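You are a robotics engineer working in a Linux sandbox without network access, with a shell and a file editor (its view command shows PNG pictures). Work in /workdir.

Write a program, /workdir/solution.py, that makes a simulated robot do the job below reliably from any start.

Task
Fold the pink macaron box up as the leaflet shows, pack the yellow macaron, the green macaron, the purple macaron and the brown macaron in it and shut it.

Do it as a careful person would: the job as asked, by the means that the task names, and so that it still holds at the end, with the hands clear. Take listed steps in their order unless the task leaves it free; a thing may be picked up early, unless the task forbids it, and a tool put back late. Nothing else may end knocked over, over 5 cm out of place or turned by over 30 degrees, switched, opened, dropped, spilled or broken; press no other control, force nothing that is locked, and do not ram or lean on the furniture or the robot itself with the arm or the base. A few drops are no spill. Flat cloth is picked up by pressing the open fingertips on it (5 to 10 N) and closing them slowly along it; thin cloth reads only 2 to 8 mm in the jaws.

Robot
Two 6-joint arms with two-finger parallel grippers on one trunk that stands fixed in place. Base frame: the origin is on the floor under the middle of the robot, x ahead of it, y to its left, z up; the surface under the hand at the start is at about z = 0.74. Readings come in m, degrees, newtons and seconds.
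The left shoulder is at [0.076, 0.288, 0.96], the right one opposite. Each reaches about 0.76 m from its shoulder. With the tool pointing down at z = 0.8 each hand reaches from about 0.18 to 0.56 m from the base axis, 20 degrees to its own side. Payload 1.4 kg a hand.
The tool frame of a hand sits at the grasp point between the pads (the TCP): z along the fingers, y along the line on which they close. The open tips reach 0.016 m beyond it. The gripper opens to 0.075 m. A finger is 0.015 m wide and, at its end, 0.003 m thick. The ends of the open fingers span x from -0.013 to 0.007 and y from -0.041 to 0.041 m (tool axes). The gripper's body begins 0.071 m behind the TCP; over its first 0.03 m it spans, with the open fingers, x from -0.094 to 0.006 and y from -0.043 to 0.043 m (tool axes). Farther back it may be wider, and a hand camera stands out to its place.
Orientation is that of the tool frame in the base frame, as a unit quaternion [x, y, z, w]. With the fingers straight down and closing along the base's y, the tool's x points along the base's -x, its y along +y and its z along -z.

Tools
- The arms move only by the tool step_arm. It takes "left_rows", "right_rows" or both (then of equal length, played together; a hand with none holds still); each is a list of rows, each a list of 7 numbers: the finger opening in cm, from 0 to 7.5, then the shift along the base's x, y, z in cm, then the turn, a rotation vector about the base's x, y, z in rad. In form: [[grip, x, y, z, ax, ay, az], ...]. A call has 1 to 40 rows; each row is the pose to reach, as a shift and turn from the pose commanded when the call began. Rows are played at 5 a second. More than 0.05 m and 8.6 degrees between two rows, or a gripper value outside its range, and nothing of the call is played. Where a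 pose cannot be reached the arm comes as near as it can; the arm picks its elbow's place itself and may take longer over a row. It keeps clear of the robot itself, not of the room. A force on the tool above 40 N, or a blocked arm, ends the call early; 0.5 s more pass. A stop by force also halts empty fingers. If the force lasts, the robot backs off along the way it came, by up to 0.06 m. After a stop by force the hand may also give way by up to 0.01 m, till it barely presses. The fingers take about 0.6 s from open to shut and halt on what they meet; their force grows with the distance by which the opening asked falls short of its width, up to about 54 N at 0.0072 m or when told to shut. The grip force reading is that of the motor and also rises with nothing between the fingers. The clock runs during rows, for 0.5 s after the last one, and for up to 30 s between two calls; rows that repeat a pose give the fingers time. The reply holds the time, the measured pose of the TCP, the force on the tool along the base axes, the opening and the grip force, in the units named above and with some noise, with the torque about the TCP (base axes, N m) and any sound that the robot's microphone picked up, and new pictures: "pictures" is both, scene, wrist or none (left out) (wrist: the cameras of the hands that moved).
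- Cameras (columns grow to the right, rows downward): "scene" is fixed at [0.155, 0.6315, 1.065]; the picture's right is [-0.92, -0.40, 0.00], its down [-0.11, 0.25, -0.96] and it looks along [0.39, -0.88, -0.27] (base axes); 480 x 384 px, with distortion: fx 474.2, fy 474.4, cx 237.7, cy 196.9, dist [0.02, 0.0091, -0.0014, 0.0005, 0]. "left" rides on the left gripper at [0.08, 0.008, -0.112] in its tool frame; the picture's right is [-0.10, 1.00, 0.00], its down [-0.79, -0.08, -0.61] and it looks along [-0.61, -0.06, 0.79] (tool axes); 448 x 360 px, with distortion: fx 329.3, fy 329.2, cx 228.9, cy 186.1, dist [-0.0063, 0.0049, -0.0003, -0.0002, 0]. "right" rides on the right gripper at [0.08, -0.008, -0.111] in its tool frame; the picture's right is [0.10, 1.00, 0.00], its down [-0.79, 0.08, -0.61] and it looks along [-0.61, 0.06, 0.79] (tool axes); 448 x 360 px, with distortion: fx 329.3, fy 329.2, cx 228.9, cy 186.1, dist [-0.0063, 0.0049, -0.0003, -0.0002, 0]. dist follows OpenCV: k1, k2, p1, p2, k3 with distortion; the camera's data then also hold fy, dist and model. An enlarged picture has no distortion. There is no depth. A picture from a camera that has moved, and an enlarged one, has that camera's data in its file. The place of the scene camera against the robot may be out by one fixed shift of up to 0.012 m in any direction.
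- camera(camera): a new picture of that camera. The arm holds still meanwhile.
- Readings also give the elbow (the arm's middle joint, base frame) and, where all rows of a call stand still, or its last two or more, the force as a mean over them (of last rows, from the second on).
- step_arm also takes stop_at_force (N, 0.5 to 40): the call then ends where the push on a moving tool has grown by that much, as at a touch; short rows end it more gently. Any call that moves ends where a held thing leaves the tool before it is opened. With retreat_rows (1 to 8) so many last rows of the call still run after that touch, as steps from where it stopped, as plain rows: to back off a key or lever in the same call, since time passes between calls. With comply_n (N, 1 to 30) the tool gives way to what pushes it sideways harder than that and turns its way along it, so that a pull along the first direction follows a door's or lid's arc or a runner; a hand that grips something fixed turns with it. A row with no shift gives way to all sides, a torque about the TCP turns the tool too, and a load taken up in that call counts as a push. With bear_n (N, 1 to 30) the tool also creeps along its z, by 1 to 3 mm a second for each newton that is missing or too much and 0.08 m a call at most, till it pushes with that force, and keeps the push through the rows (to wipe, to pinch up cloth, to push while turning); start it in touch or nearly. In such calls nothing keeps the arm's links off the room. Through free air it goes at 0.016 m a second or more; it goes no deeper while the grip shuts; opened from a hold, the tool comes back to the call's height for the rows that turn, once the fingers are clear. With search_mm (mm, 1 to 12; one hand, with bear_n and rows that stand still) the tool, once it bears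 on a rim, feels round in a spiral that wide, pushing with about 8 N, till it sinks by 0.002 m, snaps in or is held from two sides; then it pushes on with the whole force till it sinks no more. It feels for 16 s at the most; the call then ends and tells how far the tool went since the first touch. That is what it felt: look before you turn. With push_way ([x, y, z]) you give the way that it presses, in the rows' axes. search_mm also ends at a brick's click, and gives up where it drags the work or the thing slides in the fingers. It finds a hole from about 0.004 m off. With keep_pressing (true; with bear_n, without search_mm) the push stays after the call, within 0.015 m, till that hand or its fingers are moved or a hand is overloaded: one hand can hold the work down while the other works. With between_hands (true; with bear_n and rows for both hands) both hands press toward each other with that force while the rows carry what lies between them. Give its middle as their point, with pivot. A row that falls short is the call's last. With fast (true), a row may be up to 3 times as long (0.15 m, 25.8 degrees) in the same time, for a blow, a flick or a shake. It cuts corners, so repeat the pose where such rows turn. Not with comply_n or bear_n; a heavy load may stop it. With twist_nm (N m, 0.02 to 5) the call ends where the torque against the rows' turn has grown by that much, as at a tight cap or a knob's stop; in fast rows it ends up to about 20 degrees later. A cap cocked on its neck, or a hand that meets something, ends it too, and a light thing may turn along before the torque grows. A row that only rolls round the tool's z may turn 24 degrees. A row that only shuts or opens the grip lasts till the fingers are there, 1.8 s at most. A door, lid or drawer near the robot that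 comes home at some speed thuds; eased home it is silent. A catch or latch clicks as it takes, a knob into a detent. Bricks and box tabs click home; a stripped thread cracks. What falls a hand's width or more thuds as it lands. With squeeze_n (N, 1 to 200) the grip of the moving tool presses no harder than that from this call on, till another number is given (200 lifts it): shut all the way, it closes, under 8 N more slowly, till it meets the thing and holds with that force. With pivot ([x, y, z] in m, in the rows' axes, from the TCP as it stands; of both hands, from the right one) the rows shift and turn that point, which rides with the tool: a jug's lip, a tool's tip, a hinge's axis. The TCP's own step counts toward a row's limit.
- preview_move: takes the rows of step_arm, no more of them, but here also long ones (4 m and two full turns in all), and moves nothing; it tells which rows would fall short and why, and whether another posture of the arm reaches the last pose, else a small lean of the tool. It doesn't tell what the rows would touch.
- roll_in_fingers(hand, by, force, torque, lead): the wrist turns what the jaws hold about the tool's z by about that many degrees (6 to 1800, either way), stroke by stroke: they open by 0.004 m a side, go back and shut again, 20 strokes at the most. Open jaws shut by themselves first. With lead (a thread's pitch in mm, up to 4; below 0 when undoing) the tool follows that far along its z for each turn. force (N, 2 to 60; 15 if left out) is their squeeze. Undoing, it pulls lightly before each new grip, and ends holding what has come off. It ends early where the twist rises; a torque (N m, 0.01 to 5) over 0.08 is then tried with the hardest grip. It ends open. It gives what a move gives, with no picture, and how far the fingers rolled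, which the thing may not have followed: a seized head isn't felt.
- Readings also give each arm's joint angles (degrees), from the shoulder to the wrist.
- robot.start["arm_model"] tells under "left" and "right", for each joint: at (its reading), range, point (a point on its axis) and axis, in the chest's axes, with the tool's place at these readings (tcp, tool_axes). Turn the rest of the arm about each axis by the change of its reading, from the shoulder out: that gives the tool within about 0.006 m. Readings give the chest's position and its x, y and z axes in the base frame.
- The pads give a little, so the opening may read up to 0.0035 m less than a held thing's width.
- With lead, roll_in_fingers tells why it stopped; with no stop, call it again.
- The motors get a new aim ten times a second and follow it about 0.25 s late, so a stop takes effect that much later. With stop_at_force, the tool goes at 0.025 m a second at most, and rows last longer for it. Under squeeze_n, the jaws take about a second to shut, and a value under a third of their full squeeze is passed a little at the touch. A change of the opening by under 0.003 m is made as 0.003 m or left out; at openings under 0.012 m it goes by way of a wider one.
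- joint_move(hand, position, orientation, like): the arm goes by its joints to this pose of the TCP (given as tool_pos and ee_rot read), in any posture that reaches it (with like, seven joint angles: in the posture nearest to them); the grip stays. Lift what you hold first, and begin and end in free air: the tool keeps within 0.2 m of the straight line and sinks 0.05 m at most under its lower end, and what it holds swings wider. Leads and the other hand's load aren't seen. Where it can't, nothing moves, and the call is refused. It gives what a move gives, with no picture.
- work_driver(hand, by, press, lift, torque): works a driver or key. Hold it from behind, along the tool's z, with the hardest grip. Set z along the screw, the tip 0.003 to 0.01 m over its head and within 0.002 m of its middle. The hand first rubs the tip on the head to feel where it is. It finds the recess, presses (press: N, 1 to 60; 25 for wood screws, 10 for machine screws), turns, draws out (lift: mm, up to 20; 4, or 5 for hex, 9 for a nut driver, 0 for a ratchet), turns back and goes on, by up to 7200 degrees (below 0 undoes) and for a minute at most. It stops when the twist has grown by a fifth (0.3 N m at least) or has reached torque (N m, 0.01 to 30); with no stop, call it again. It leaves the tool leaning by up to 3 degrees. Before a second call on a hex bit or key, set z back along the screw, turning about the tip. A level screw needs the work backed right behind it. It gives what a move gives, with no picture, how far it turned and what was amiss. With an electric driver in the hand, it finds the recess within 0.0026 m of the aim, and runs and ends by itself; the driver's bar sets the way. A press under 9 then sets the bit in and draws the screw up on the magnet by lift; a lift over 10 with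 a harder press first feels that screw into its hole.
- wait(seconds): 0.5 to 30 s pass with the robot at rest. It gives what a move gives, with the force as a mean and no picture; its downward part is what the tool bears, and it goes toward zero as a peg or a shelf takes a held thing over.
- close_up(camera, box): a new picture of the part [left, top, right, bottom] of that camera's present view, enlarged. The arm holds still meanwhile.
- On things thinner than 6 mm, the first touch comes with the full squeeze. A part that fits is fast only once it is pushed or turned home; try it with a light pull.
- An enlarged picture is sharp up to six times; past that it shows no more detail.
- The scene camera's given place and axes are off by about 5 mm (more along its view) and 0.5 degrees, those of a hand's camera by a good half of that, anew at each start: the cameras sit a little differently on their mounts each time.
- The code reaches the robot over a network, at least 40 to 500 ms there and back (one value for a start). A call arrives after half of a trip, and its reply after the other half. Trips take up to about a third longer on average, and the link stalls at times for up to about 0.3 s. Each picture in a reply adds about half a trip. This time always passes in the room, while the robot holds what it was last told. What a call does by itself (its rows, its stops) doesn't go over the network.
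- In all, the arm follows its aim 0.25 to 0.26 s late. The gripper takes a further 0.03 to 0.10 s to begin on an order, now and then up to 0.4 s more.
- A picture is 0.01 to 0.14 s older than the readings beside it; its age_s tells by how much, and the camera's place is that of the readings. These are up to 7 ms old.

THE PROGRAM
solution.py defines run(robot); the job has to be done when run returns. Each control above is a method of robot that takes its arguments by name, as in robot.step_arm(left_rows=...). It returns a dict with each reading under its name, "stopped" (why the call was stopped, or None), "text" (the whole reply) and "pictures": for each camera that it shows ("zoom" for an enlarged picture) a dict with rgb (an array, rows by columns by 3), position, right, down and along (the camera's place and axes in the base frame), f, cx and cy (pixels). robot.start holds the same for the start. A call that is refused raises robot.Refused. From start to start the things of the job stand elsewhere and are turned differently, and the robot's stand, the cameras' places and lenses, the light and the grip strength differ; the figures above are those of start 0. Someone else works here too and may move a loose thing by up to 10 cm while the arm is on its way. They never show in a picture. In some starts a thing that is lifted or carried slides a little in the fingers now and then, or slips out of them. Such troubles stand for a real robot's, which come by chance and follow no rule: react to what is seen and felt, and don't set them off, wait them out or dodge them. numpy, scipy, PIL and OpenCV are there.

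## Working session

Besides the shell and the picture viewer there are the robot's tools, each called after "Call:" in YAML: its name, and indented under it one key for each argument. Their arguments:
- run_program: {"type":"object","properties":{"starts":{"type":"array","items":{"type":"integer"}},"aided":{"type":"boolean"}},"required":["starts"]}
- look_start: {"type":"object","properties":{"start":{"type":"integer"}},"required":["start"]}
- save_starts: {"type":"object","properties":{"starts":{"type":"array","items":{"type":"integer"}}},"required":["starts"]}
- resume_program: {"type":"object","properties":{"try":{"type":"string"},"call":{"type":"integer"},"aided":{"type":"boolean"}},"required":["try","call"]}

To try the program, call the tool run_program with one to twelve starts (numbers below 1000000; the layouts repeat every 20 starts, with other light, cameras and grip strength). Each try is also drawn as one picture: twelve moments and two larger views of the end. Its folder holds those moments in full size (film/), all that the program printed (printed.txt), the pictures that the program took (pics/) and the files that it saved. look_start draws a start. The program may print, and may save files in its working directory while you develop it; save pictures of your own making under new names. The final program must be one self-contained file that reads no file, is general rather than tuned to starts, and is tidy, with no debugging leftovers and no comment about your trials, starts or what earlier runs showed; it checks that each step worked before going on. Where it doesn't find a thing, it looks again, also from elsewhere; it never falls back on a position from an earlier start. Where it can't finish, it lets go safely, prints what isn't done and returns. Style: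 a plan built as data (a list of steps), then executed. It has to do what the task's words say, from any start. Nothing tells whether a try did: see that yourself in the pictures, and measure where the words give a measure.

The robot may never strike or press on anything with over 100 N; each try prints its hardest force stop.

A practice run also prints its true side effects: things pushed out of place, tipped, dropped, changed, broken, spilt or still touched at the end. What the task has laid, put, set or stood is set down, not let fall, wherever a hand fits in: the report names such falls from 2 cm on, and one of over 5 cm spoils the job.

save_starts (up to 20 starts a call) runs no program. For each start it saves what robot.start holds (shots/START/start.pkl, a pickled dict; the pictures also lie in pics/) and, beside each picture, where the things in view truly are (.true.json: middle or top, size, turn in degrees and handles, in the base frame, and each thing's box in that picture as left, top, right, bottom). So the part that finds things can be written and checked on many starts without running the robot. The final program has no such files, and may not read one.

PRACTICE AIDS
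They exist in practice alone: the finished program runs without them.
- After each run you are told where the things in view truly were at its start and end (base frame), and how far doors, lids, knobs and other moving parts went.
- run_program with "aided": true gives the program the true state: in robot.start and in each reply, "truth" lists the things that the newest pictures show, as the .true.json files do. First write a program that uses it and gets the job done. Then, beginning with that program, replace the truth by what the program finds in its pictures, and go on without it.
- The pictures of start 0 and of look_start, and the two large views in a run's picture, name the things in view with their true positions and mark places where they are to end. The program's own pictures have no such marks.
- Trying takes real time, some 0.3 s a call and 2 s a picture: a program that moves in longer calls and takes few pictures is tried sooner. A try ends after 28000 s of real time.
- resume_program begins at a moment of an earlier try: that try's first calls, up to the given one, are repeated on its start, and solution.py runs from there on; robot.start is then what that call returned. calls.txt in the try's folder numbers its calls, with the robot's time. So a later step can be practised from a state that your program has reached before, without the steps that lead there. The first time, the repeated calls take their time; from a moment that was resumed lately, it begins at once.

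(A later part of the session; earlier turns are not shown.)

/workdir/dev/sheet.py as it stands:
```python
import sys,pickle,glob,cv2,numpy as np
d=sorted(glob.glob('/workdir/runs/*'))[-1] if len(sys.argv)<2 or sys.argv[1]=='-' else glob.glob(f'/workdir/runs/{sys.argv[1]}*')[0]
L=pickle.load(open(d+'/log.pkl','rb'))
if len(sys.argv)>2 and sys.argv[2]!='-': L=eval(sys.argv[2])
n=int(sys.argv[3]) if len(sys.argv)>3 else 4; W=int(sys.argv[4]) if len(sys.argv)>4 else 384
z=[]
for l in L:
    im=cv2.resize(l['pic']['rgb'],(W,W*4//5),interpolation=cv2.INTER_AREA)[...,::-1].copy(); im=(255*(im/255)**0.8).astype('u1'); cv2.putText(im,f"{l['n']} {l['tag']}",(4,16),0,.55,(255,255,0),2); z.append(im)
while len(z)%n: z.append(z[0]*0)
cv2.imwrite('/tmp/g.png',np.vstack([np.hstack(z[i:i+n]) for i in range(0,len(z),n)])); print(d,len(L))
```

```bash
cd /workdir; cat src/f_lid.py src/g_pack.py src/y_plan.py
```

```text
# ---------------------------------------------------------------- the back wall and the lid

END_ON = np.array([[-1., 0, 0], [0, 0, 1], [0, 1, 0]])
BEHIND, OVER_RAISED, OVER_FLAT = (-50, 320, 215, 0, 0, 25), (-50, 185, 215, -35, 5, 8), (-30, 290, 130, -90, 10, 20)
LID_CHOICES = grid(dict(back=(0, 48), lid=(0, 30)), 6)


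def tipped(angle):
    """The box's frame when it is tipped forward over its front edge."""
    origin, axes = about(78 * Y, turn(-angle * X))
    return origin + min(angle, 3) * Z, axes


def wall_grip(tilt, opening=0, z=20):
    return *compose(tipped(tilt), (vec(0, 73, z), DOWN)), opening


def on_panel(name, angles, u, v, opening, tilt=0, roll=0, up=0):
    """A stop with the fingers on both faces of a panel, pointing toward the box."""
    return *compose(panel_frames(angles, tipped(tilt))[name], (vec(u, v, 1.5 + up), END_ON @ turn(roll * Z))), opening


def under_lid(back, lid, slope, along=15, gap=0, force=0, tilt=0):
    """A stop with the shut fingers, at this slope, against the lid's outer face."""
    place, axes = compose(panel_frames(dict(back=back, lid=lid), tipped(tilt))['lid'], (vec(0, -124.7 - along, -2.5 - gap), np.eye(3)))
    return place, turn(-20 * cos_sin(slope)[0] * Z) @ lean(0, 0, slope - 90), 0, force * axes[:, 2]


def inspect_lid(job, *scans):
    job.park(job.right, BEHIND)
    job.inspect(job.right, OVER_RAISED, *scans)
    job.park(job.right, BEHIND)


def take_box(job, z=20):
    """Takes the double front wall in the left hand."""
    if job.carrying:
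        return
    job.inspect(job.left, ACROSS)
    job.move(job.left, (vec(0, 73, 85), DOWN, 36))
    job.move(job.left, wall_grip(0, 36, z), wall_grip(0, 0, z), step=15, hold=4, squeeze_n=35)
    job.carrying = True
    if not 4 < job.left.width < 14:
        raise Trouble('the front wall is not in the fingers')


def carry_box(job, y, yaw=0, z=20, x=340):
    job.move(job.left, wall_grip(3, 0, z))
    job.believe(x=np.clip(x, job.plate - 215, job.plate - 112), y=y, yaw=yaw)
    job.move(job.left, wall_grip(3, 0, z), wall_grip(0, 0, z), step=15)


def release_box(job):
    place = job.left.aimed()
    job.move(job.left, (place, None, 26), hold=2, squeeze_n=200)
    job.carrying = False
    job.rise(job.left)


def raise_back(job):
    """Tips the box forward, gets a finger under the back wall's top and folds the wall up as the box comes down."""
    left, right = job.arms
    job.park(right, BEHIND)
    take_box(job)
    carry_box(job, 20)
    job.move(right, (vec(0, -360, 130), lean(0, 0, -30), 0), (vec(0, -350, 60), lean(0, 0, -55)))
    job.move(left, *map(wall_grip, (3, 14, 28, 42)))
    job.move(right, under_lid(0, 0, 20, 100, 80, tilt=42), under_lid(0, 0, 14, gap=15, tilt=42))
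    way = ((0, 3, 14, 42), (8, 8, 14, 31), (18, 10, 14, 20), (28, 10, 14, 10), (40, 10, 15, -2))
    job.move_both({right: [under_lid(back, lid, slope, force=min(back / 4, 3.5), tilt=tilt) for back, lid, slope, tilt in way],
                   left: [wall_grip(tilt) for *_, tilt in way]}, step=50, angle=12)
    job.move(right, *(under_lid(back, 10, slope, force=3.8) for back, slope in ((55, 20), (72, 28), (90, 35))), step=6)
    job.move_both({right: [under_lid(72, 10, 28), under_lid(55, 10, 20), under_lid(42, 10, 15), under_lid(36, 10, 15, 50, 22)],
                   left: [wall_grip(0)]}, step=8)
    job.believe(back=36, lid=10)
    job.move(right, under_lid(36, 10, 20, 100, 65), under_lid(36, 10, 30, 200, 70), under_lid(36, 10, 35, 240, 0))
    inspect_lid(job, LID_CHOICES)


def bend_wing(job, side):
    """Takes a wing of the raised lid between the fingers and rolls it round its crease."""
    arm, s, name = job.right, SIDES[side], f'{side} wing'
    take_box(job)
    tilt, roll, first = (0, 0, 0) if side == 'far' else (12, -180, 45)
    carry_box(job, *((90, 0) if side == 'far' else (100, -10)))
    job.move(job.left, wall_grip(tilt))

    def wing(angle, v=-232, opening=0):
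        return on_panel(name, {**job.box, name: angle}, 86 * s, v, opening, tilt, roll)

    def beyond(u, roll):
        return on_panel('lid', job.box, u, -345, 70, tilt, roll)

    way = [beyond(0, 0)] + ([] if side == 'far' else [beyond(0, -45), beyond(-40, -90)])
    job.move(arm, *way)
    job.move(arm, wing(first, -335, 70), wing(first, opening=70), wing(first), step=20, hold=3)
    job.move(arm, *map(wing, range(130, first, -10)[::-1]))
    job.move(arm, *map(wing, range(120, 69, -10)), wing(70, opening=20), wing(70, -335, 20), step=15)
    job.move(arm, *way[::-1][:2])
    job.move(job.left, wall_grip(0))
    job.believe(**{name: 68})
    inspect_lid(job, grid({name: (0, 90)}))


def bend_flap(job):
    """Takes the tuck flap between the fingers and bends it over while laying the lid down."""
    arm = job.right
    take_box(job)
    carry_box(job, 60, x=320)
    back, lid = job.angle('back'), job.angle('lid')

    def flap(angle, lowered=1, opening=0, v=-278):
        return on_panel('flap', dict(back=back + (4 - back) * lowered, lid=lid * (1 - lowered), flap=angle), -20, v, opening)

    job.move(arm, flap(0, 0, 70, -345))
    job.move(arm, flap(0, 0, 70), flap(0, 0), step=15, hold=3)
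    job.move(arm, *(flap(7 * k, k / 10) for k in range(1, 11)), *map(flap, range(75, 131, 5)))
    job.move(arm, *map(flap, range(120, 69, -10)), flap(70, 1, 30), flap(70, 1, 30, -330))
    job.believe(back=16, lid=4, flap=67)
    inspect_lid(job, grid(dict(back=(0, 36), lid=(0, 12)), 6), grid(dict(flap=(0, 90))))


def pin_lid(job):
    """Presses the lid flat on the table with the left hand, which lifts the box's front a little."""
    arm = job.left
    if job.carrying:
        release_box(job)
    job.park(job.right, OVER_FLAT)
    job.move(arm, (vec(-12, -120, 110), lean(0, -12, 28), 0), (vec(-12, -163, 45),))
    job.move(arm, (vec(-12, -163, 14),), step=5)
    job.holder = arm
    job.move(arm, (vec(-12, -163, job.touch(arm, vec(-12, -163, 7))), None, None, -24 * Z))
    job.believe(back=7, lid=0)
    job.observe([job.right], TRAY_TILTS)


TRAY_TILTS = [dict(roll=angle, back=angle, z=76.5 * cos_sin(angle)[1]) for angle in (0, 3, 6, 9, 12)]


def press_wing(job, side):
    """Folds a wing flat on the pinned lid, so that it springs back to upright only."""
    arm, s, name = job.right, SIDES[side], f'{side} wing'
    if job.holder is None:
        pin_lid(job)
    crease = Crease(67.2 * s, -220, (s, 0))
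    arm.tip = vec(7, -37.5 * s, 16)
    job.move(arm, (crease.point(30, 75), lean(90, 7 * s, -30), 75), (crease.point(30, 28),))
    job.track(arm, [crease.behind(angle, 31, force) for angle, force in
                    ((70, 0), (90, 2.5), (110, 4.5), (130, 6), (145, 7), (158, 8), (168, 10), (174, 13))])
    job.move(arm, *(crease.behind(angle, 33) for angle in (165, 145, 120, 95)), (crease.point(12, 76),), step=8)
    job.believe(**{name: 96})
    job.inspect(arm, OVER_FLAT, TRAY_TILTS, grid({name: (0, 110)}))


def unpin_lid(job):
    job.park(job.right, BEHIND)
    place = job.left.aimed()
    job.move(job.left, (place,), (place + 3 * Z,), (place + vec(0, 15, 40),), (vec(0, -100, 110),), step=12)
    job.holder = None
    job.believe(back=14, lid=3)
    job.park(job.left, ACROSS)
    job.observe(job.arms, grid(dict(back=(0, 36), lid=(0, 12)), 6))


def shut_lid(job):
    """Pushes the lid down with one hand while a leaning finger of the other guides the flap in behind the front wall."""
    left, right = job.arms

    def horn(angle, out=0, force=0):
        c, s = cos_sin(angle)
        opening = 9.8 * c + 21.2 * s + 2.5
        return vec(0, 78 - opening / 2 * c + out * s, 30 + opening / 2 * s + out * c), lean(0, 0, angle), opening, -force * Y

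    def lid(angle, slope, force=0, forward=0, back=90, gap=0):
        place, axes, opening, push = under_lid(back, angle, slope, 48, gap, force)
        return place, axes, opening, push + forward * Y

    job.park_away(right)
    take_box(job, 30)
    carry_box(job, 70, z=30)
    job.park(right, BEHIND)
    job.move(right, under_lid(36, 10, 35, 240, 0), under_lid(36, 10, 30, 200, 70), under_lid(36, 10, 20, 100, 65))
    job.move(right, lid(10, 15, back=36, gap=12), step=15)
    job.move(right, lid(10, 15, back=38), lid(13, 20, 1.5, back=55), lid(16, 28, 2.5, back=72), lid(19, 35, 3, back=88), step=6)
    job.move(right, lid(26, 40, 4.5), step=4)
    job.move(left, *(horn(angle, force=2) for angle in (0, 12, 25, 38, 50)), angle=4)
    job.move(right, lid(42, 48, 4.5), lid(55, 54, 4.5), lid(68, 58, 5), step=3)
    for leaning, angle, force, forward in ((40, 68, 6, 0), (30, 68, 7, 1), (20, 70, 8, 1), (16, 76, 10, 1), (20, 80, 11, 1)):
        job.move_both({left: [horn(leaning)], right: [lid(angle, 60, force, forward)]}, step=2, angle=3, hold=2)
    job.move_both({left: [horn(28), horn(28, 10), horn(28, 60)], right: [lid(82, 62, 8, 2)]}, step=6, squeeze_n=200)
    job.carrying = False
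    job.move(right, lid(86, 65, 9, 2), lid(90, 65, 12, 2), step=3, hold=3)
    job.move(right, lid(90, 65), lid(90, 65, gap=60), step=3)
    job.believe(back=89, lid=91, flap=87)
    job.park(right, ASIDE)
    job.park(left, ACROSS)
    job.observe(job.arms, grid(dict(back=(50, 90), lid=(40, 90)), 10))


# ---------------------------------------------------------------- the macarons

SLOTS = [vec(u, v, 3) for u in (27, -27) for v in (-30, 26)]
PEEK = (-5, 40, 130, 0, 10, 8)


def in_box(job, place):
    origin, axes = box_frame(job.box)
    return (place - origin) @ axes


def look_inside(job, arm):
    """Notes which macarons lie in the box, and where."""
    job.park(arm, PEEK)
    view, = job.observe([arm])
    job.packed = {}
    for colour in MACARONS:
        for _, place in find_macarons(view, colour, 3):
            if abs(in_box(job, place)[:2]).max() < 55:
                job.packed.setdefault(colour, in_box(job, place))


def seek_macaron(job, colour):
    """Looks for a macaron from both sides."""
    views = []
    for arm in job.arms:
        job.park_away(job.hands.other(arm))
        for yaw in (-15, 20):
            job.park_away(arm, (job.plate - 130, 150, 220, yaw, -10, 20))
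            views.append(job.hands.look(arm))
    place = row_of_macarons(views).get(colour)
    if place is None:
        raise Trouble(f'the {colour} macaron was not seen')
    job.macarons[colour] = place


def hover_over(job, arm, colour, axes):
    """Brings the open fingers just over a macaron, looking again on the way; gives its place."""
    place = job.macarons[colour]
    job.move(arm, (vec(*place[:2], 110) - 40 * X, axes, 70), step=40)
    for height in (70, 36, 36, 36):
        job.move(arm, (place - height * axes[:, 2] + 6.5 * Z,), hold=2)
        found = [seen for _, seen in find_macarons(job.hands.look(arm), colour) if np.linalg.norm(seen - place) < 130]
        if not found:
            break
        moved, place = np.linalg.norm(found[0] - place), found[0]
        if height == 36 and moved < 5:
            return place
        if moved > 15:
            job.rise(arm, 70)
    del job.macarons[colour]
    raise Trouble(f'the {colour} macaron is not where it was')


def pack_macaron(job, colour):
    """Takes a macaron gently by its rim and sets it down in the freest corner of the box."""
    if colour not in job.macarons:
        seek_macaron(job, colour)
    place = job.macarons[colour]
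    if job.carrying or in_box(job, place)[1] < -75:
        job.park_away(job.right)
        take_box(job)
        carry_box(job, min(min(place[1] for place in job.macarons.values()) + 50, 60))
        release_box(job)
    arm = job.left if place[1] + job.box['y'] > -20 else job.right
    job.park_away(job.hands.other(arm))
    look_inside(job, arm)
    if colour in job.packed:
        return
    leaning = np.interp(np.linalg.norm((place - arm.chain.points[0])[:2]), [460, 600], [19, 36])
    job.use(WORLD)
    place = hover_over(job, arm, colour, lean(0, -leaning))
    job.steer(arm, place + 30 * Z)
    job.steer(arm, place + 6.5 * Z)
    job.move(arm, (None, None, 0), hold=8, squeeze_n=3)
    del job.macarons[colour]
    if not 38 < arm.width < 52:
        job.move(arm, (None, None, 70), squeeze_n=200)
        raise Trouble(f'the {colour} macaron is not in the fingers')
    opening = arm.width + 8
    job.move(arm, (vec(*place[:2], 62),), step=12, hold=0)
    job.believe()
    slot = max(SLOTS, key=lambda slot: min([50] + [np.linalg.norm(slot - other) for other in job.packed.values()]) // 10)
    job.move(arm, (vec(*slot[:2], 62), lean(0, -max(leaning - 14, 16))), step=20)
    job.steer(arm, slot + 40 * Z)
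    job.steer(arm, slot + 8.5 * Z)
    job.move(arm, (None, None, opening), hold=3)
    job.move(arm, (vec(*slot[:2], 60),), step=10)
    job.move(arm, (None, None, 75), squeeze_n=200)
    look_inside(job, arm)


# ---------------------------------------------------------------- the plan

Step = namedtuple('Step', 'name action arguments done tries')


def stands(creases, low, high=180):
    """A check that these creases together are folded so far."""
    return lambda job: low <= job.angle(*creases) <= high


def latched(job):
    return 'click' in job.hands.heard and 255 < job.angle(*FRONT) < 285


def holds(colour):
    return lambda job: colour in job.packed


def build_plan():
    plan = [Step('find the blank and the macarons', survey, (), lambda job: bool(job.box), 3)]
    plan += [Step(f'fold the {side} side up', fold_side, (side,), stands([side], 75), 4) for side in SIDES]
    plan += [Step(f'fold the {side} {end} ear in', fold_ear, (side, end), stands([f'{side} {end} ear'], 65), 3)
             for side, end in (('near', 'back'), ('far', 'back'), ('far', 'front'), ('near', 'front'))]
    plan += [Step('raise the front wall', raise_front, (), stands(FRONT, 35), 4),
             Step('crease the top of the front wall', crease_ridge, (), stands(['ridge', 'inner'], 42), 2)]
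    plan += [Step(f'set the {side} side upright', square_side, (side,), stands([side], 85), 2) for side in SIDES]
    plan += [Step('roll the inner wall into its slots', roll_front, (), latched, 4),
             Step('seat the front wall', seat_front, (), stands(FRONT, 255, 285), 1),
             Step('raise the back wall', raise_back, (), stands(['back'], 26), 3)]
    plan += [Step(f'bend the {side} wing of the lid', bend_wing, (side,), stands([f'{side} wing'], 50), 3) for side in SIDES]
    plan += [Step('bend the tuck flap', bend_flap, (), stands(['flap'], 55), 2)]
    plan += [Step(f'crease the {side} wing', press_wing, (side,), stands([f'{side} wing'], 88), 3) for side in SIDES]
    plan += [Step('let the lid go', unpin_lid, (), stands(FRONT, 255, 285), 1),
             Step('raise the back wall again', raise_back, (), stands(['back'], 26), 3)]
    plan += [Step(f'pack the {colour} macaron', pack_macaron, (colour,), holds(colour), 4) for colour in MACARONS]
    plan += [Step('shut the lid', shut_lid, (), lambda job: job.angle('back') > 82 and job.angle('back', 'lid') > 175, 1)]
    return plan


def perform(job, step):
    """Tries a step till its check holds; says whether it does."""
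    for _ in range(step.tries):
        try:
            step.action(job, *step.arguments)
        except (Trouble, job.hands.robot.Refused) as trouble:
            print(f'{step.name}: {trouble}')
            return False
        if step.done(job):
            return True
    return False


def run(robot):
    job, plan = Job(robot), build_plan()
    for number, step in enumerate(plan):
        if not perform(job, step):
            print('Not done: ' + '; '.join(step.name for step in plan[number:]))
            return
    print('The box is folded, packed and shut.')
```

```bash
cd /workdir; cat src/b_vision.py; cat t/mk.py; cat t/lg t/lf; cat t/sheet.py
```

```text
# ---------------------------------------------------------------- the card

class Panel:
    """A flat part of the card, with the crease that joins it to its parent."""

    def __init__(self, parent, crease, outward, corners, cut):
        self.parent, self.crease, self.axis = parent, vec(*crease, 1.5), vec(outward[1], -outward[0], 0)
        self.corners = np.c_[np.array(corners, float), np.full(len(corners), 1.5)]
        sides = np.roll(self.corners, -1, 0) - self.corners
        lengths = np.linalg.norm(sides, axis=1)
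        self.normals = cross(sides, Z) / lengths[:, None]
        self.normals *= np.sign(self.normals[0] @ (self.corners[0] - self.corners.mean(0)))
        self.reach = (self.normals * self.corners).sum(1)
        marks = [(i, along) for i, length in enumerate(lengths) if length > 9
                 for along in np.linspace(3, length - 3, max(2, int(length / 4))) / length]
        self.marks = np.array([self.corners[i] + along * sides[i] for i, along in marks])
        self.mark_normals = self.normals[[i for i, _ in marks]]
        self.mark_cut = np.array([cut[i] == 'x' for i, _ in marks])


def card_panels():
    """The blank; 'x' marks an edge that is cut, '-' one that is creased."""
    def band(width, v, end_width, end_v):
        return [(-width, v), (width, v), (end_width, end_v), (-end_width, end_v)]
    panels = {
        'floor': Panel(None, (0, 0), (0, 1), band(71.5, -76.5, 71.5, 76.5), '----'),
        'front': Panel('floor', (0, 76.5), (0, 1), band(71.5, 76.5, 71.5, 124.6), '-x-x'),
        'ridge': Panel('front', (0, 124.6), (0, 1), band(68, 124.6, 68, 131.4), '----'),
        'inner': Panel('ridge', (0, 131.4), (0, 1), band(68, 131.4, 64.5, 176), '-x-x'),
        'back': Panel('floor', (0, -76.5), (0, -1), band(71.5, -76.5, 71.5, -124.7), '-x-x'),
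        'lid': Panel('back', (0, -124.7), (0, -1), band(67.3, -124.7, 67.3, -267.8), '----'),
        'flap': Panel('lid', (0, -267.8), (0, -1), band(61.5, -267.8, 50.5, -307.5), '-xxx')}
    for side, s in (('far', 1), ('near', -1)):
        def flipped(corners, t=1):
            return [(s * u, t * v) for u, v in corners]
        panels[side] = Panel('floor', (s * 71.5, 0), (s, 0),
                             flipped([(71.5, -73), (119.5, -73), (119.5, 73), (71.5, 73)]), '-x--')
        for end, t in (('front', 1), ('back', -1)):
            panels[f'{side} {end} ear'] = Panel(side, (0, t * 73), (0, t), flipped(
                [(74.5, 73), (118, 73), (118, 113), (107, 131), (74.5, 131)], t), '-xxxx')
        panels[f'{side} wing'] = Panel('lid', (s * 67.2, 0), (s, 0), flipped(
            [(67.3, -132.5), (79, -137.5), (90, -147), (99, -160), (106, -175), (106, -246), (67.3, -262)]), 'xxxxxx-')
        panels[f'{side} tab'] = Panel('inner', (0, 176), (0, 1), flipped(
            [(22, 176), (55, 176), (54, 179), (23, 179)]), '--x-')
    return panels


PANELS = card_panels()


def box_frame(state):
    """A state holds the box's x, y and yaw, the angle of each crease, and z, roll and pitch where it is lifted."""
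    return (vec(state['x'], state['y'], state.get('z', 0)),
            turn(state['yaw'] * Z) @ turn([state.get('roll', 0), state.get('pitch', 0), 0]))


def panel_frames(state, frame=WORLD):
    frames = {None: frame}
    for name, panel in PANELS.items():
        frames[name] = frames[panel.parent]
        if state.get(name):
            frames[name] = compose(frames[name], about(panel.crease, turn(state[name] * panel.axis)))
    del frames[None]
    return frames


# ---------------------------------------------------------------- seeing

PINK = vec(1, -1.55, .55)


def white_of(pictures):
    """The table's colour in these pictures of one camera."""
    pixels = np.vstack([cv2.GaussianBlur(p['rgb'].astype('f4'), (0, 0), 1.5)[::4, ::4].reshape(-1, 3) for p in pictures])
    light = pixels.mean(1)
    bright = (pixels.max(1) < 250) & (light > .6 * np.percentile(light, 95))
    colours = pixels[bright] / light[bright, None]
    pink = colours @ PINK
    return np.median(colours[abs(pink - np.percentile(pink, 15)) < .05], 0)


class View:
    """A picture of a hand's camera, with the camera's true place."""
    SHRINK = 4

    def __init__(self, arm, picture):
        self.arm, self.picture = arm, picture
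        self.q = arm.chain.solve(*compose(camera_frame(picture), inverse(arm.mount)), picture['q'])
        self.torques = arm.chain.gravity(self.q)
        self.renew()
        rgb = cv2.GaussianBlur(picture['rgb'].astype('f4'), (0, 0), .6) / arm.white
        self.light, self.pink = rgb.mean(2), rgb @ PINK
        smooth = cv2.GaussianBlur(rgb, (0, 0), .9)
        self.colour = smooth / (smooth.mean(2, keepdims=True) + 5)
        red, green, blue = self.colour.transpose(2, 0, 1)
        self.card = (self.colour @ PINK > .2) & (red > blue + .08) & (blue > green - .06)
        self.level = np.percentile(np.where(self.card, self.light / .7, self.light), 88)
        self.dark = (self.light < .42 * self.level) & ~self.card
        votes = np.where(self.card, 1, np.where(self.dark, 0, -1)).astype('f4')
        self.votes = cv2.resize(votes, None, fx=1 / self.SHRINK, fy=1 / self.SHRINK, interpolation=cv2.INTER_AREA)

    def renew(self):
        self.camera = self.camera_with(self.arm.errors)

    def camera_with(self, errors):
        return compose(self.arm.tool(self.q, errors, self.torques), self.arm.lens(errors))

    def pixels(self, points):
        """Pixels of points given in the camera's frame."""
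        lens = self.picture
        flat = np.clip(points[..., :2] / np.maximum(points[..., 2:], 10), -3, 3)
        x, y = flat[..., 0], flat[..., 1]
        k1, k2, p1, p2, _ = lens.get('dist', np.zeros(5))
        r = np.minimum(x * x + y * y, 1.5)
        gain = 1 + r * (k1 + r * k2)
        return np.stack([lens['cx'] + lens['f'] * (x * gain + 2 * p1 * x * y + p2 * (r + 2 * x * x)),
                         lens['cy'] + lens.get('fy', lens['f']) * (y * gain + p1 * (r + 2 * y * y) + 2 * p2 * x * y)], -1)

    def project(self, points):
        return self.pixels((points - self.camera[0]) @ self.camera[1])

    def ground(self, pixels, height):
        """The points at this height that the pixels show."""
        lens = self.picture
        rays = np.c_[(pixels - (lens['cx'], lens['cy'])) / lens['f'], np.ones(len(pixels))] @ self.camera[1].T
        return self.camera[0] + rays * (height - self.camera[0][2]) / rays[:, 2:]

    def cover(self, corners):
        """A small mask of the card, from the corners of all its panels in the world."""
        points = np.round(((self.project(corners) + .5) / self.SHRINK - .5) * 8).astype('i4')
        mask = np.zeros(self.votes.shape, 'u1')
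        for polygon in CORNER_SLICES:
            cv2.fillConvexPoly(mask, points[polygon], 1, shift=3)
        return mask

    def outline(self, frames, wanted=PANELS):
        """The marks of the card where pink has to end in this picture: panel, point on it, pixel, outward normal."""
        eye = self.camera[0]
        names, local, points, outward, beyond, bare = [], [], [], [], [], []
        for name in wanted:
            panel, (origin, axes) = PANELS[name], frames[name]
            marks = panel.marks + 1.5 * np.sign((eye - origin) @ axes[:, 2] - 1.5) * Z
            world, normals = marks @ axes.T + origin, panel.mark_normals @ axes.T
            here = self.project(world)
            along = self.project(world + cross(normals, axes[:, 2])) - here
            across = along[:, ::-1] * (1, -1) / (np.linalg.norm(along, axis=1)[:, None] + 1e-9)
            spread = ((self.project(world + normals) - here) * across).sum(1)
            across *= np.sign(spread)[:, None]
            edge = ((self.project((2 * panel.marks - marks) @ axes.T + origin) - here) * across).sum(1)
            keep = (abs(spread) > .2) & ((world - eye) @ self.camera[1][:, 2] > 30)
            names += [name] * keep.sum()
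            local.append(marks[keep])
            points.append(world[keep])
            outward.append(across[keep])
            beyond.append((here + 4 * across)[keep])
            bare.append((panel.mark_cut & (edge > 2))[keep])
        names, (local, points, outward, beyond, bare) = np.array(names), map(np.concatenate, (local, points, outward, beyond, bare))
        pixels = self.project(points)
        rays = np.c_[(beyond - (self.picture['cx'], self.picture['cy'])) / self.picture['f'], np.ones(len(beyond))] @ self.camera[1].T
        keep = ((pixels > 3) & (pixels < vec(*self.light.shape[::-1]) - 4)).all(1)
        for name, (origin, axes) in frames.items():
            panel, start = PANELS[name], (eye - origin) @ axes
            for towards, margin in ((points - eye, 1.5), (rays, .5)):
                towards = towards @ axes
                share = (1.5 - start[2]) / (towards[:, 2] + 1e-9)
                hit = (share > 0) & ((start + towards * share[:, None]) @ panel.normals.T < panel.reach + margin).all(1)
                keep &= ~(hit & (names != name) & (share < .985 if margin > 1 else ~bare))
        return names[keep], local[keep], pixels[keep], outward[keep]

    def edges(self, pixels, normals, reach):
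        """Where the pink ends along each normal, whether it does so, and whether something dark hides the place."""
        steps = np.arange(-reach - 3, reach + 3.01, .5)
        line = pixels[:, None] + normals[:, None] * steps[:, None]
        pink, light, card, dark = (map_coordinates(image, [line[..., 1], line[..., 0]], order=1, mode='nearest')
                                   for image in (self.pink, self.light, self.card * 1., self.dark * 1.))
        drop = (pink[:, 3:-9] - pink[:, 9:-3]) * card[:, 1:-11]
        best = np.argmax(drop * (1 - .4 * abs(steps[6:-6]) / reach), 1)
        window = np.arange(len(pixels))[:, None], best[:, None] + np.arange(13)
        high, low = pink[window][:, :4].mean(1), pink[window][:, 8:].min(1)
        share = np.clip((pink[window][:, 2:11] - low[:, None]) / np.maximum(high - low, 1)[:, None], 0, 1)
        offsets = steps[best + 2] + (np.minimum.accumulate(share, 1).sum(1) - .5) * .5
        found = (high > 8) & (low < .5 * high) & (card[window][:, 1] > .5) & (light[window][:, 9:].max(1) > .7 * light[window][:, 1])
        middle = len(steps) // 2
        return pixels + normals * offsets[:, None], found, dark[:, middle + 2:middle + 7].min(1) > .5


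CORNER_ENDS = np.cumsum([0] + [len(panel.corners) for panel in PANELS.values()])
CORNER_SLICES = [slice(a, b) for a, b in zip(CORNER_ENDS, CORNER_ENDS[1:])]


def corners_of(state):
    """The corners of all panels in the box's frame."""
    return np.vstack([PANELS[name].corners @ axes.T + origin for name, (origin, axes) in panel_frames(state).items()])


def overlap(views, state, corners=None):
    """How well the card in this state covers the pink of the views, and nothing else."""
    origin, axes = box_frame(state)
    corners = (corners_of(state) if corners is None else corners) @ axes.T + origin
    return sum(float((view.cover(corners) * view.votes).sum()) for view in views)


def search(views, state, reach, swing):
    """The place within reach and swing of the state's at which the card covers the pink best."""
    corners = corners_of(state)
    for step, turn_step, count, turn_count in ((20, 9, round(reach / 20), round(swing / 9)), (8, 4, 2, 2), (3, 1.5, 2, 2)):
        span, turns = range(-count, count + 1), range(-turn_count, turn_count + 1)
        state = max((dict(state, x=state['x'] + i * step, y=state['y'] + j * step, yaw=state['yaw'] + k * turn_step)
                     for i in span for j in span for k in turns), key=lambda s: overlap(views, s, corners))
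    return state


class Fit:
    """The state that puts the card's edges on those of the views.

    `spreads` names the parts of the state that may change, and by about how much.
    `matched` gives for each panel how many of its marks lie on an edge, and how many ought to.
    """

    def __init__(self, views, state, spreads, reaches=(10, 5, 3)):
        keys, scale = list(spreads), vec(*spreads.values())
        first, change = vec(*(state.get(key, 0) for key in keys)), np.zeros(len(keys))

        def state_at(change):
            return dict(state, **dict(zip(keys, first + change * scale)))

        def misses(change):
            now = state_at(change)
            frames = panel_frames(now, box_frame(now))
            return np.concatenate([((view.project(local @ frames[name][1].T + frames[name][0]) - edges) * normals).sum(1)
                                   for view, name, local, edges, normals in pairs] + [change])

        for reach in reaches:
            pairs, self.matched = [], {name: np.zeros(2) for name in PANELS}
            frames = panel_frames(state_at(change), box_frame(state_at(change)))
            for view in views:
                names, local, pixels, normals = view.outline(frames)
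                edges, found, hidden = view.edges(pixels, normals, reach)
                close = found & (np.linalg.norm(edges - pixels, axis=1) < 2)
                for name in np.unique(names):
                    own = names == name
                    self.matched[name] += (own & close).sum(), (own & (close | ~hidden)).sum()
                    pairs.append((view, name, local[own & found], edges[own & found], normals[own & found]))
            soft = max(.6, reach / 5)
            for _ in range(3):
                miss = misses(change)
                jacobian = np.transpose([misses(change + 1e-3 * step) - miss for step in np.eye(len(keys))]) / 1e-3
                weights = np.r_[1 / (1 + (miss[:-len(keys)] / soft) ** 2) / 3, np.ones(len(keys))]
                self.information = jacobian.T @ (jacobian * weights[:, None])
                change = change - np.linalg.solve(self.information, jacobian.T @ (miss * weights))
        self.state = state_at(change)
        self.doubt = dict(zip(keys, np.sqrt(np.diag(np.linalg.inv(self.information))) * scale))
        self.information = (self.information - np.eye(len(keys))) / np.outer(scale, scale)
        self.count, expected = sum(self.matched.values())
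        self.share = self.count / max(expected, 1)


def grid(ranges, step=5):
    """All ways in which creases can stand within their ranges."""
    return [dict(zip(ranges, angles)) for angles in product(*(range(low, high + 1, step) for low, high in ranges.values()))]


def scan(views, state, choices):
    """The state with that choice of crease angles which suits the views best."""
    moved = []
    for name, panel in PANELS.items():
        moved += [name] * (name in choices[0] or panel.parent in moved)

    def score(trial):
        total = overlap(views, trial) / 4
        for view in views:
            names, _, pixels, normals = view.outline(panel_frames(trial, box_frame(trial)), moved)
            edges, found, hidden = view.edges(pixels, normals, 3)
            total += np.where(found, 1 - np.linalg.norm(edges - pixels, axis=1) / 4, -.3 * ~hidden).sum()
        return total
    return max((dict(state, **choice) for choice in choices), key=score)


# ---------------------------------------------------------------- the macarons

MACARON_HUES = dict(yellow=(37, 68), green=(68, 140), purple=(-140, -55), brown=(3, 37))
MACARON_SHAPE = np.array([(radius * np.cos(a), radius * np.sin(a), z) for a in np.linspace(0, 2 * np.pi, 16, endpoint=False)
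                          for radius, z in ((19, 0), (23, 4), (23, 18), (14, 23))])
PLATE_TOP = 6.


def find_macarons(view, colour, height=PLATE_TOP):
    """Where macarons of this colour stand at this height in the view: a list of (score, place), the best first."""
    red, green, blue = (view.colour / (view.colour.mean(2, keepdims=True) + 1e-3)).transpose(2, 0, 1)
    tint = 2 * red - green - blue + 3 ** .5 * 1j * (green - blue)
    hue, (low, high) = np.angle(tint, True), MACARON_HUES[colour]
    own = (low < hue) & (hue < high) & (abs(tint) > .3) & (view.light > .13 * view.level)
    own = cv2.morphologyEx(cv2.medianBlur(own.astype('u1'), 5), cv2.MORPH_CLOSE, np.ones((5, 5)))

    def score(place):
        inside = np.zeros(own.shape, 'u1')
        cv2.fillConvexPoly(inside, cv2.convexHull((view.project(MACARON_SHAPE + place) * 8).astype('i4')), 1, shift=3)
        around = cv2.dilate(inside, np.ones((13, 13))) > inside
        inside = inside > 0
        return (own[inside].sum() - 1. * (inside & (own == 0) & ~view.dark).sum() - own[around].sum()) / max(inside.sum(), 300)

    found = []
    _, _, sizes, centres = cv2.connectedComponentsWithStats(own)
    for size, centre in zip(sizes[1:, 4], centres[1:]):
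        place = view.ground(centre[None], height + 12)[0] - 12 * Z
        depth = (place - view.camera[0]) @ view.camera[1][:, 2]
        if 80 < depth < 600 and 450 < size * (depth / view.picture['f']) ** 2 < 2800:
            for step in (5, 5, 2, 2, 1):
                place = max((place + step * vec(i, j, 0) for i in (0, -1, 1) for j in (0, -1, 1)), key=score)
            found.append((score(place), place))
    return sorted((entry for entry in found if entry[0] > .45), key=lambda entry: -entry[0])
"mk.py [res=RUN_START:step] [last=N] [trust=1] [film=cam,u,v,z,size,fn,fn..] [final=1]"
import sys,glob,pickle
o=dict(a.split('=') for a in sys.argv[1:]); src=''.join(open(f).read() for f in sorted(glob.glob('/workdir/src/*.py')))
if not o.get('final'):
    st=s0=None
    if 'res' in o:
        r,i=o['res'].split(':'); d=f'/workdir/runs/{r}/'; z=pickle.load(open(d+'states.pkl','rb'))[int(i)]; st=pickle.dumps(z); print('resume',r,'call',z['n'])
        s0=pickle.load(open(d+'log.pkl','rb'))['start']; s0={k:v for k,v in s0.items() if k not in('text','truth')}; s0['pictures']={c:{k:v for k,v in p.items() if k!='rgb'} for c,p in s0['pictures'].items()}
    f=o.get('film'); f=f and f.split(','); f=f and (f[0],[float(x) for x in f[1:4]],float(f[4]),f[5:])
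    src+=open('/workdir/t/harness.py').read()+f"STATE={st!r}\nSTART0=_pk.loads({pickle.dumps(s0)!r})\nLAST={o.get('last')}\nTRUST={o.get('trust',0)}\nFILM={f!r}\n"+(open(o['extra']).read() if 'extra' in o else '')
open('/workdir/solution.py','w').write(src)
#!/bin/bash
# lg RUN [grep -v pattern]
cut -c1-190 /workdir/runs/$1*/log.txt | grep -v " rise \| park \|try 1\|${2:-zzzz}" | sed 's/\[ */[/g; s/  */ /g; s/\. / /g; s/\.\]/]/g; s/ ff \[0 0 0\]//'
#!/bin/bash
# lf RUN FN [grep -v]: log from first OBS on, film lines joined
/workdir/t/lg $1 "${3:-touch\|steer}" | cut -c1-120 | sed "s/$2 //" | paste -sd' ' | sed 's/ \([0-9]* \([a-z_]* \)\?[rl] aim\)/\n\1/g; s/ \([0-9]* \(OBS\|==\|!\|END\)\)/\n\1/g; s/ [0-9]* film/ film/g; s/ [0-9]* M / M /g'
"sheet.py RUN [a:b] [cols]"
from base import *
import cv2
D=pickle.load(open(f'/workdir/runs/{sys.argv[1]}/log.pkl','rb')); F=list(enumerate(D['film']))
if len(sys.argv)>2: F=eval('F['+sys.argv[2]+']') if ':' in sys.argv[2] else [F[int(i)] for i in sys.argv[2].split(',')]
cols=int(sys.argv[3]) if len(sys.argv)>3 else 4; ims=[]
for i,(n,im) in F:
    im=np.clip(im*1.25,0,255).astype('u1'); cv2.putText(im,str(i),(5,35),0,1.2,(255,255,0),2); ims.append(im)
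montage(ims,cols,min(480,1400//cols))
```

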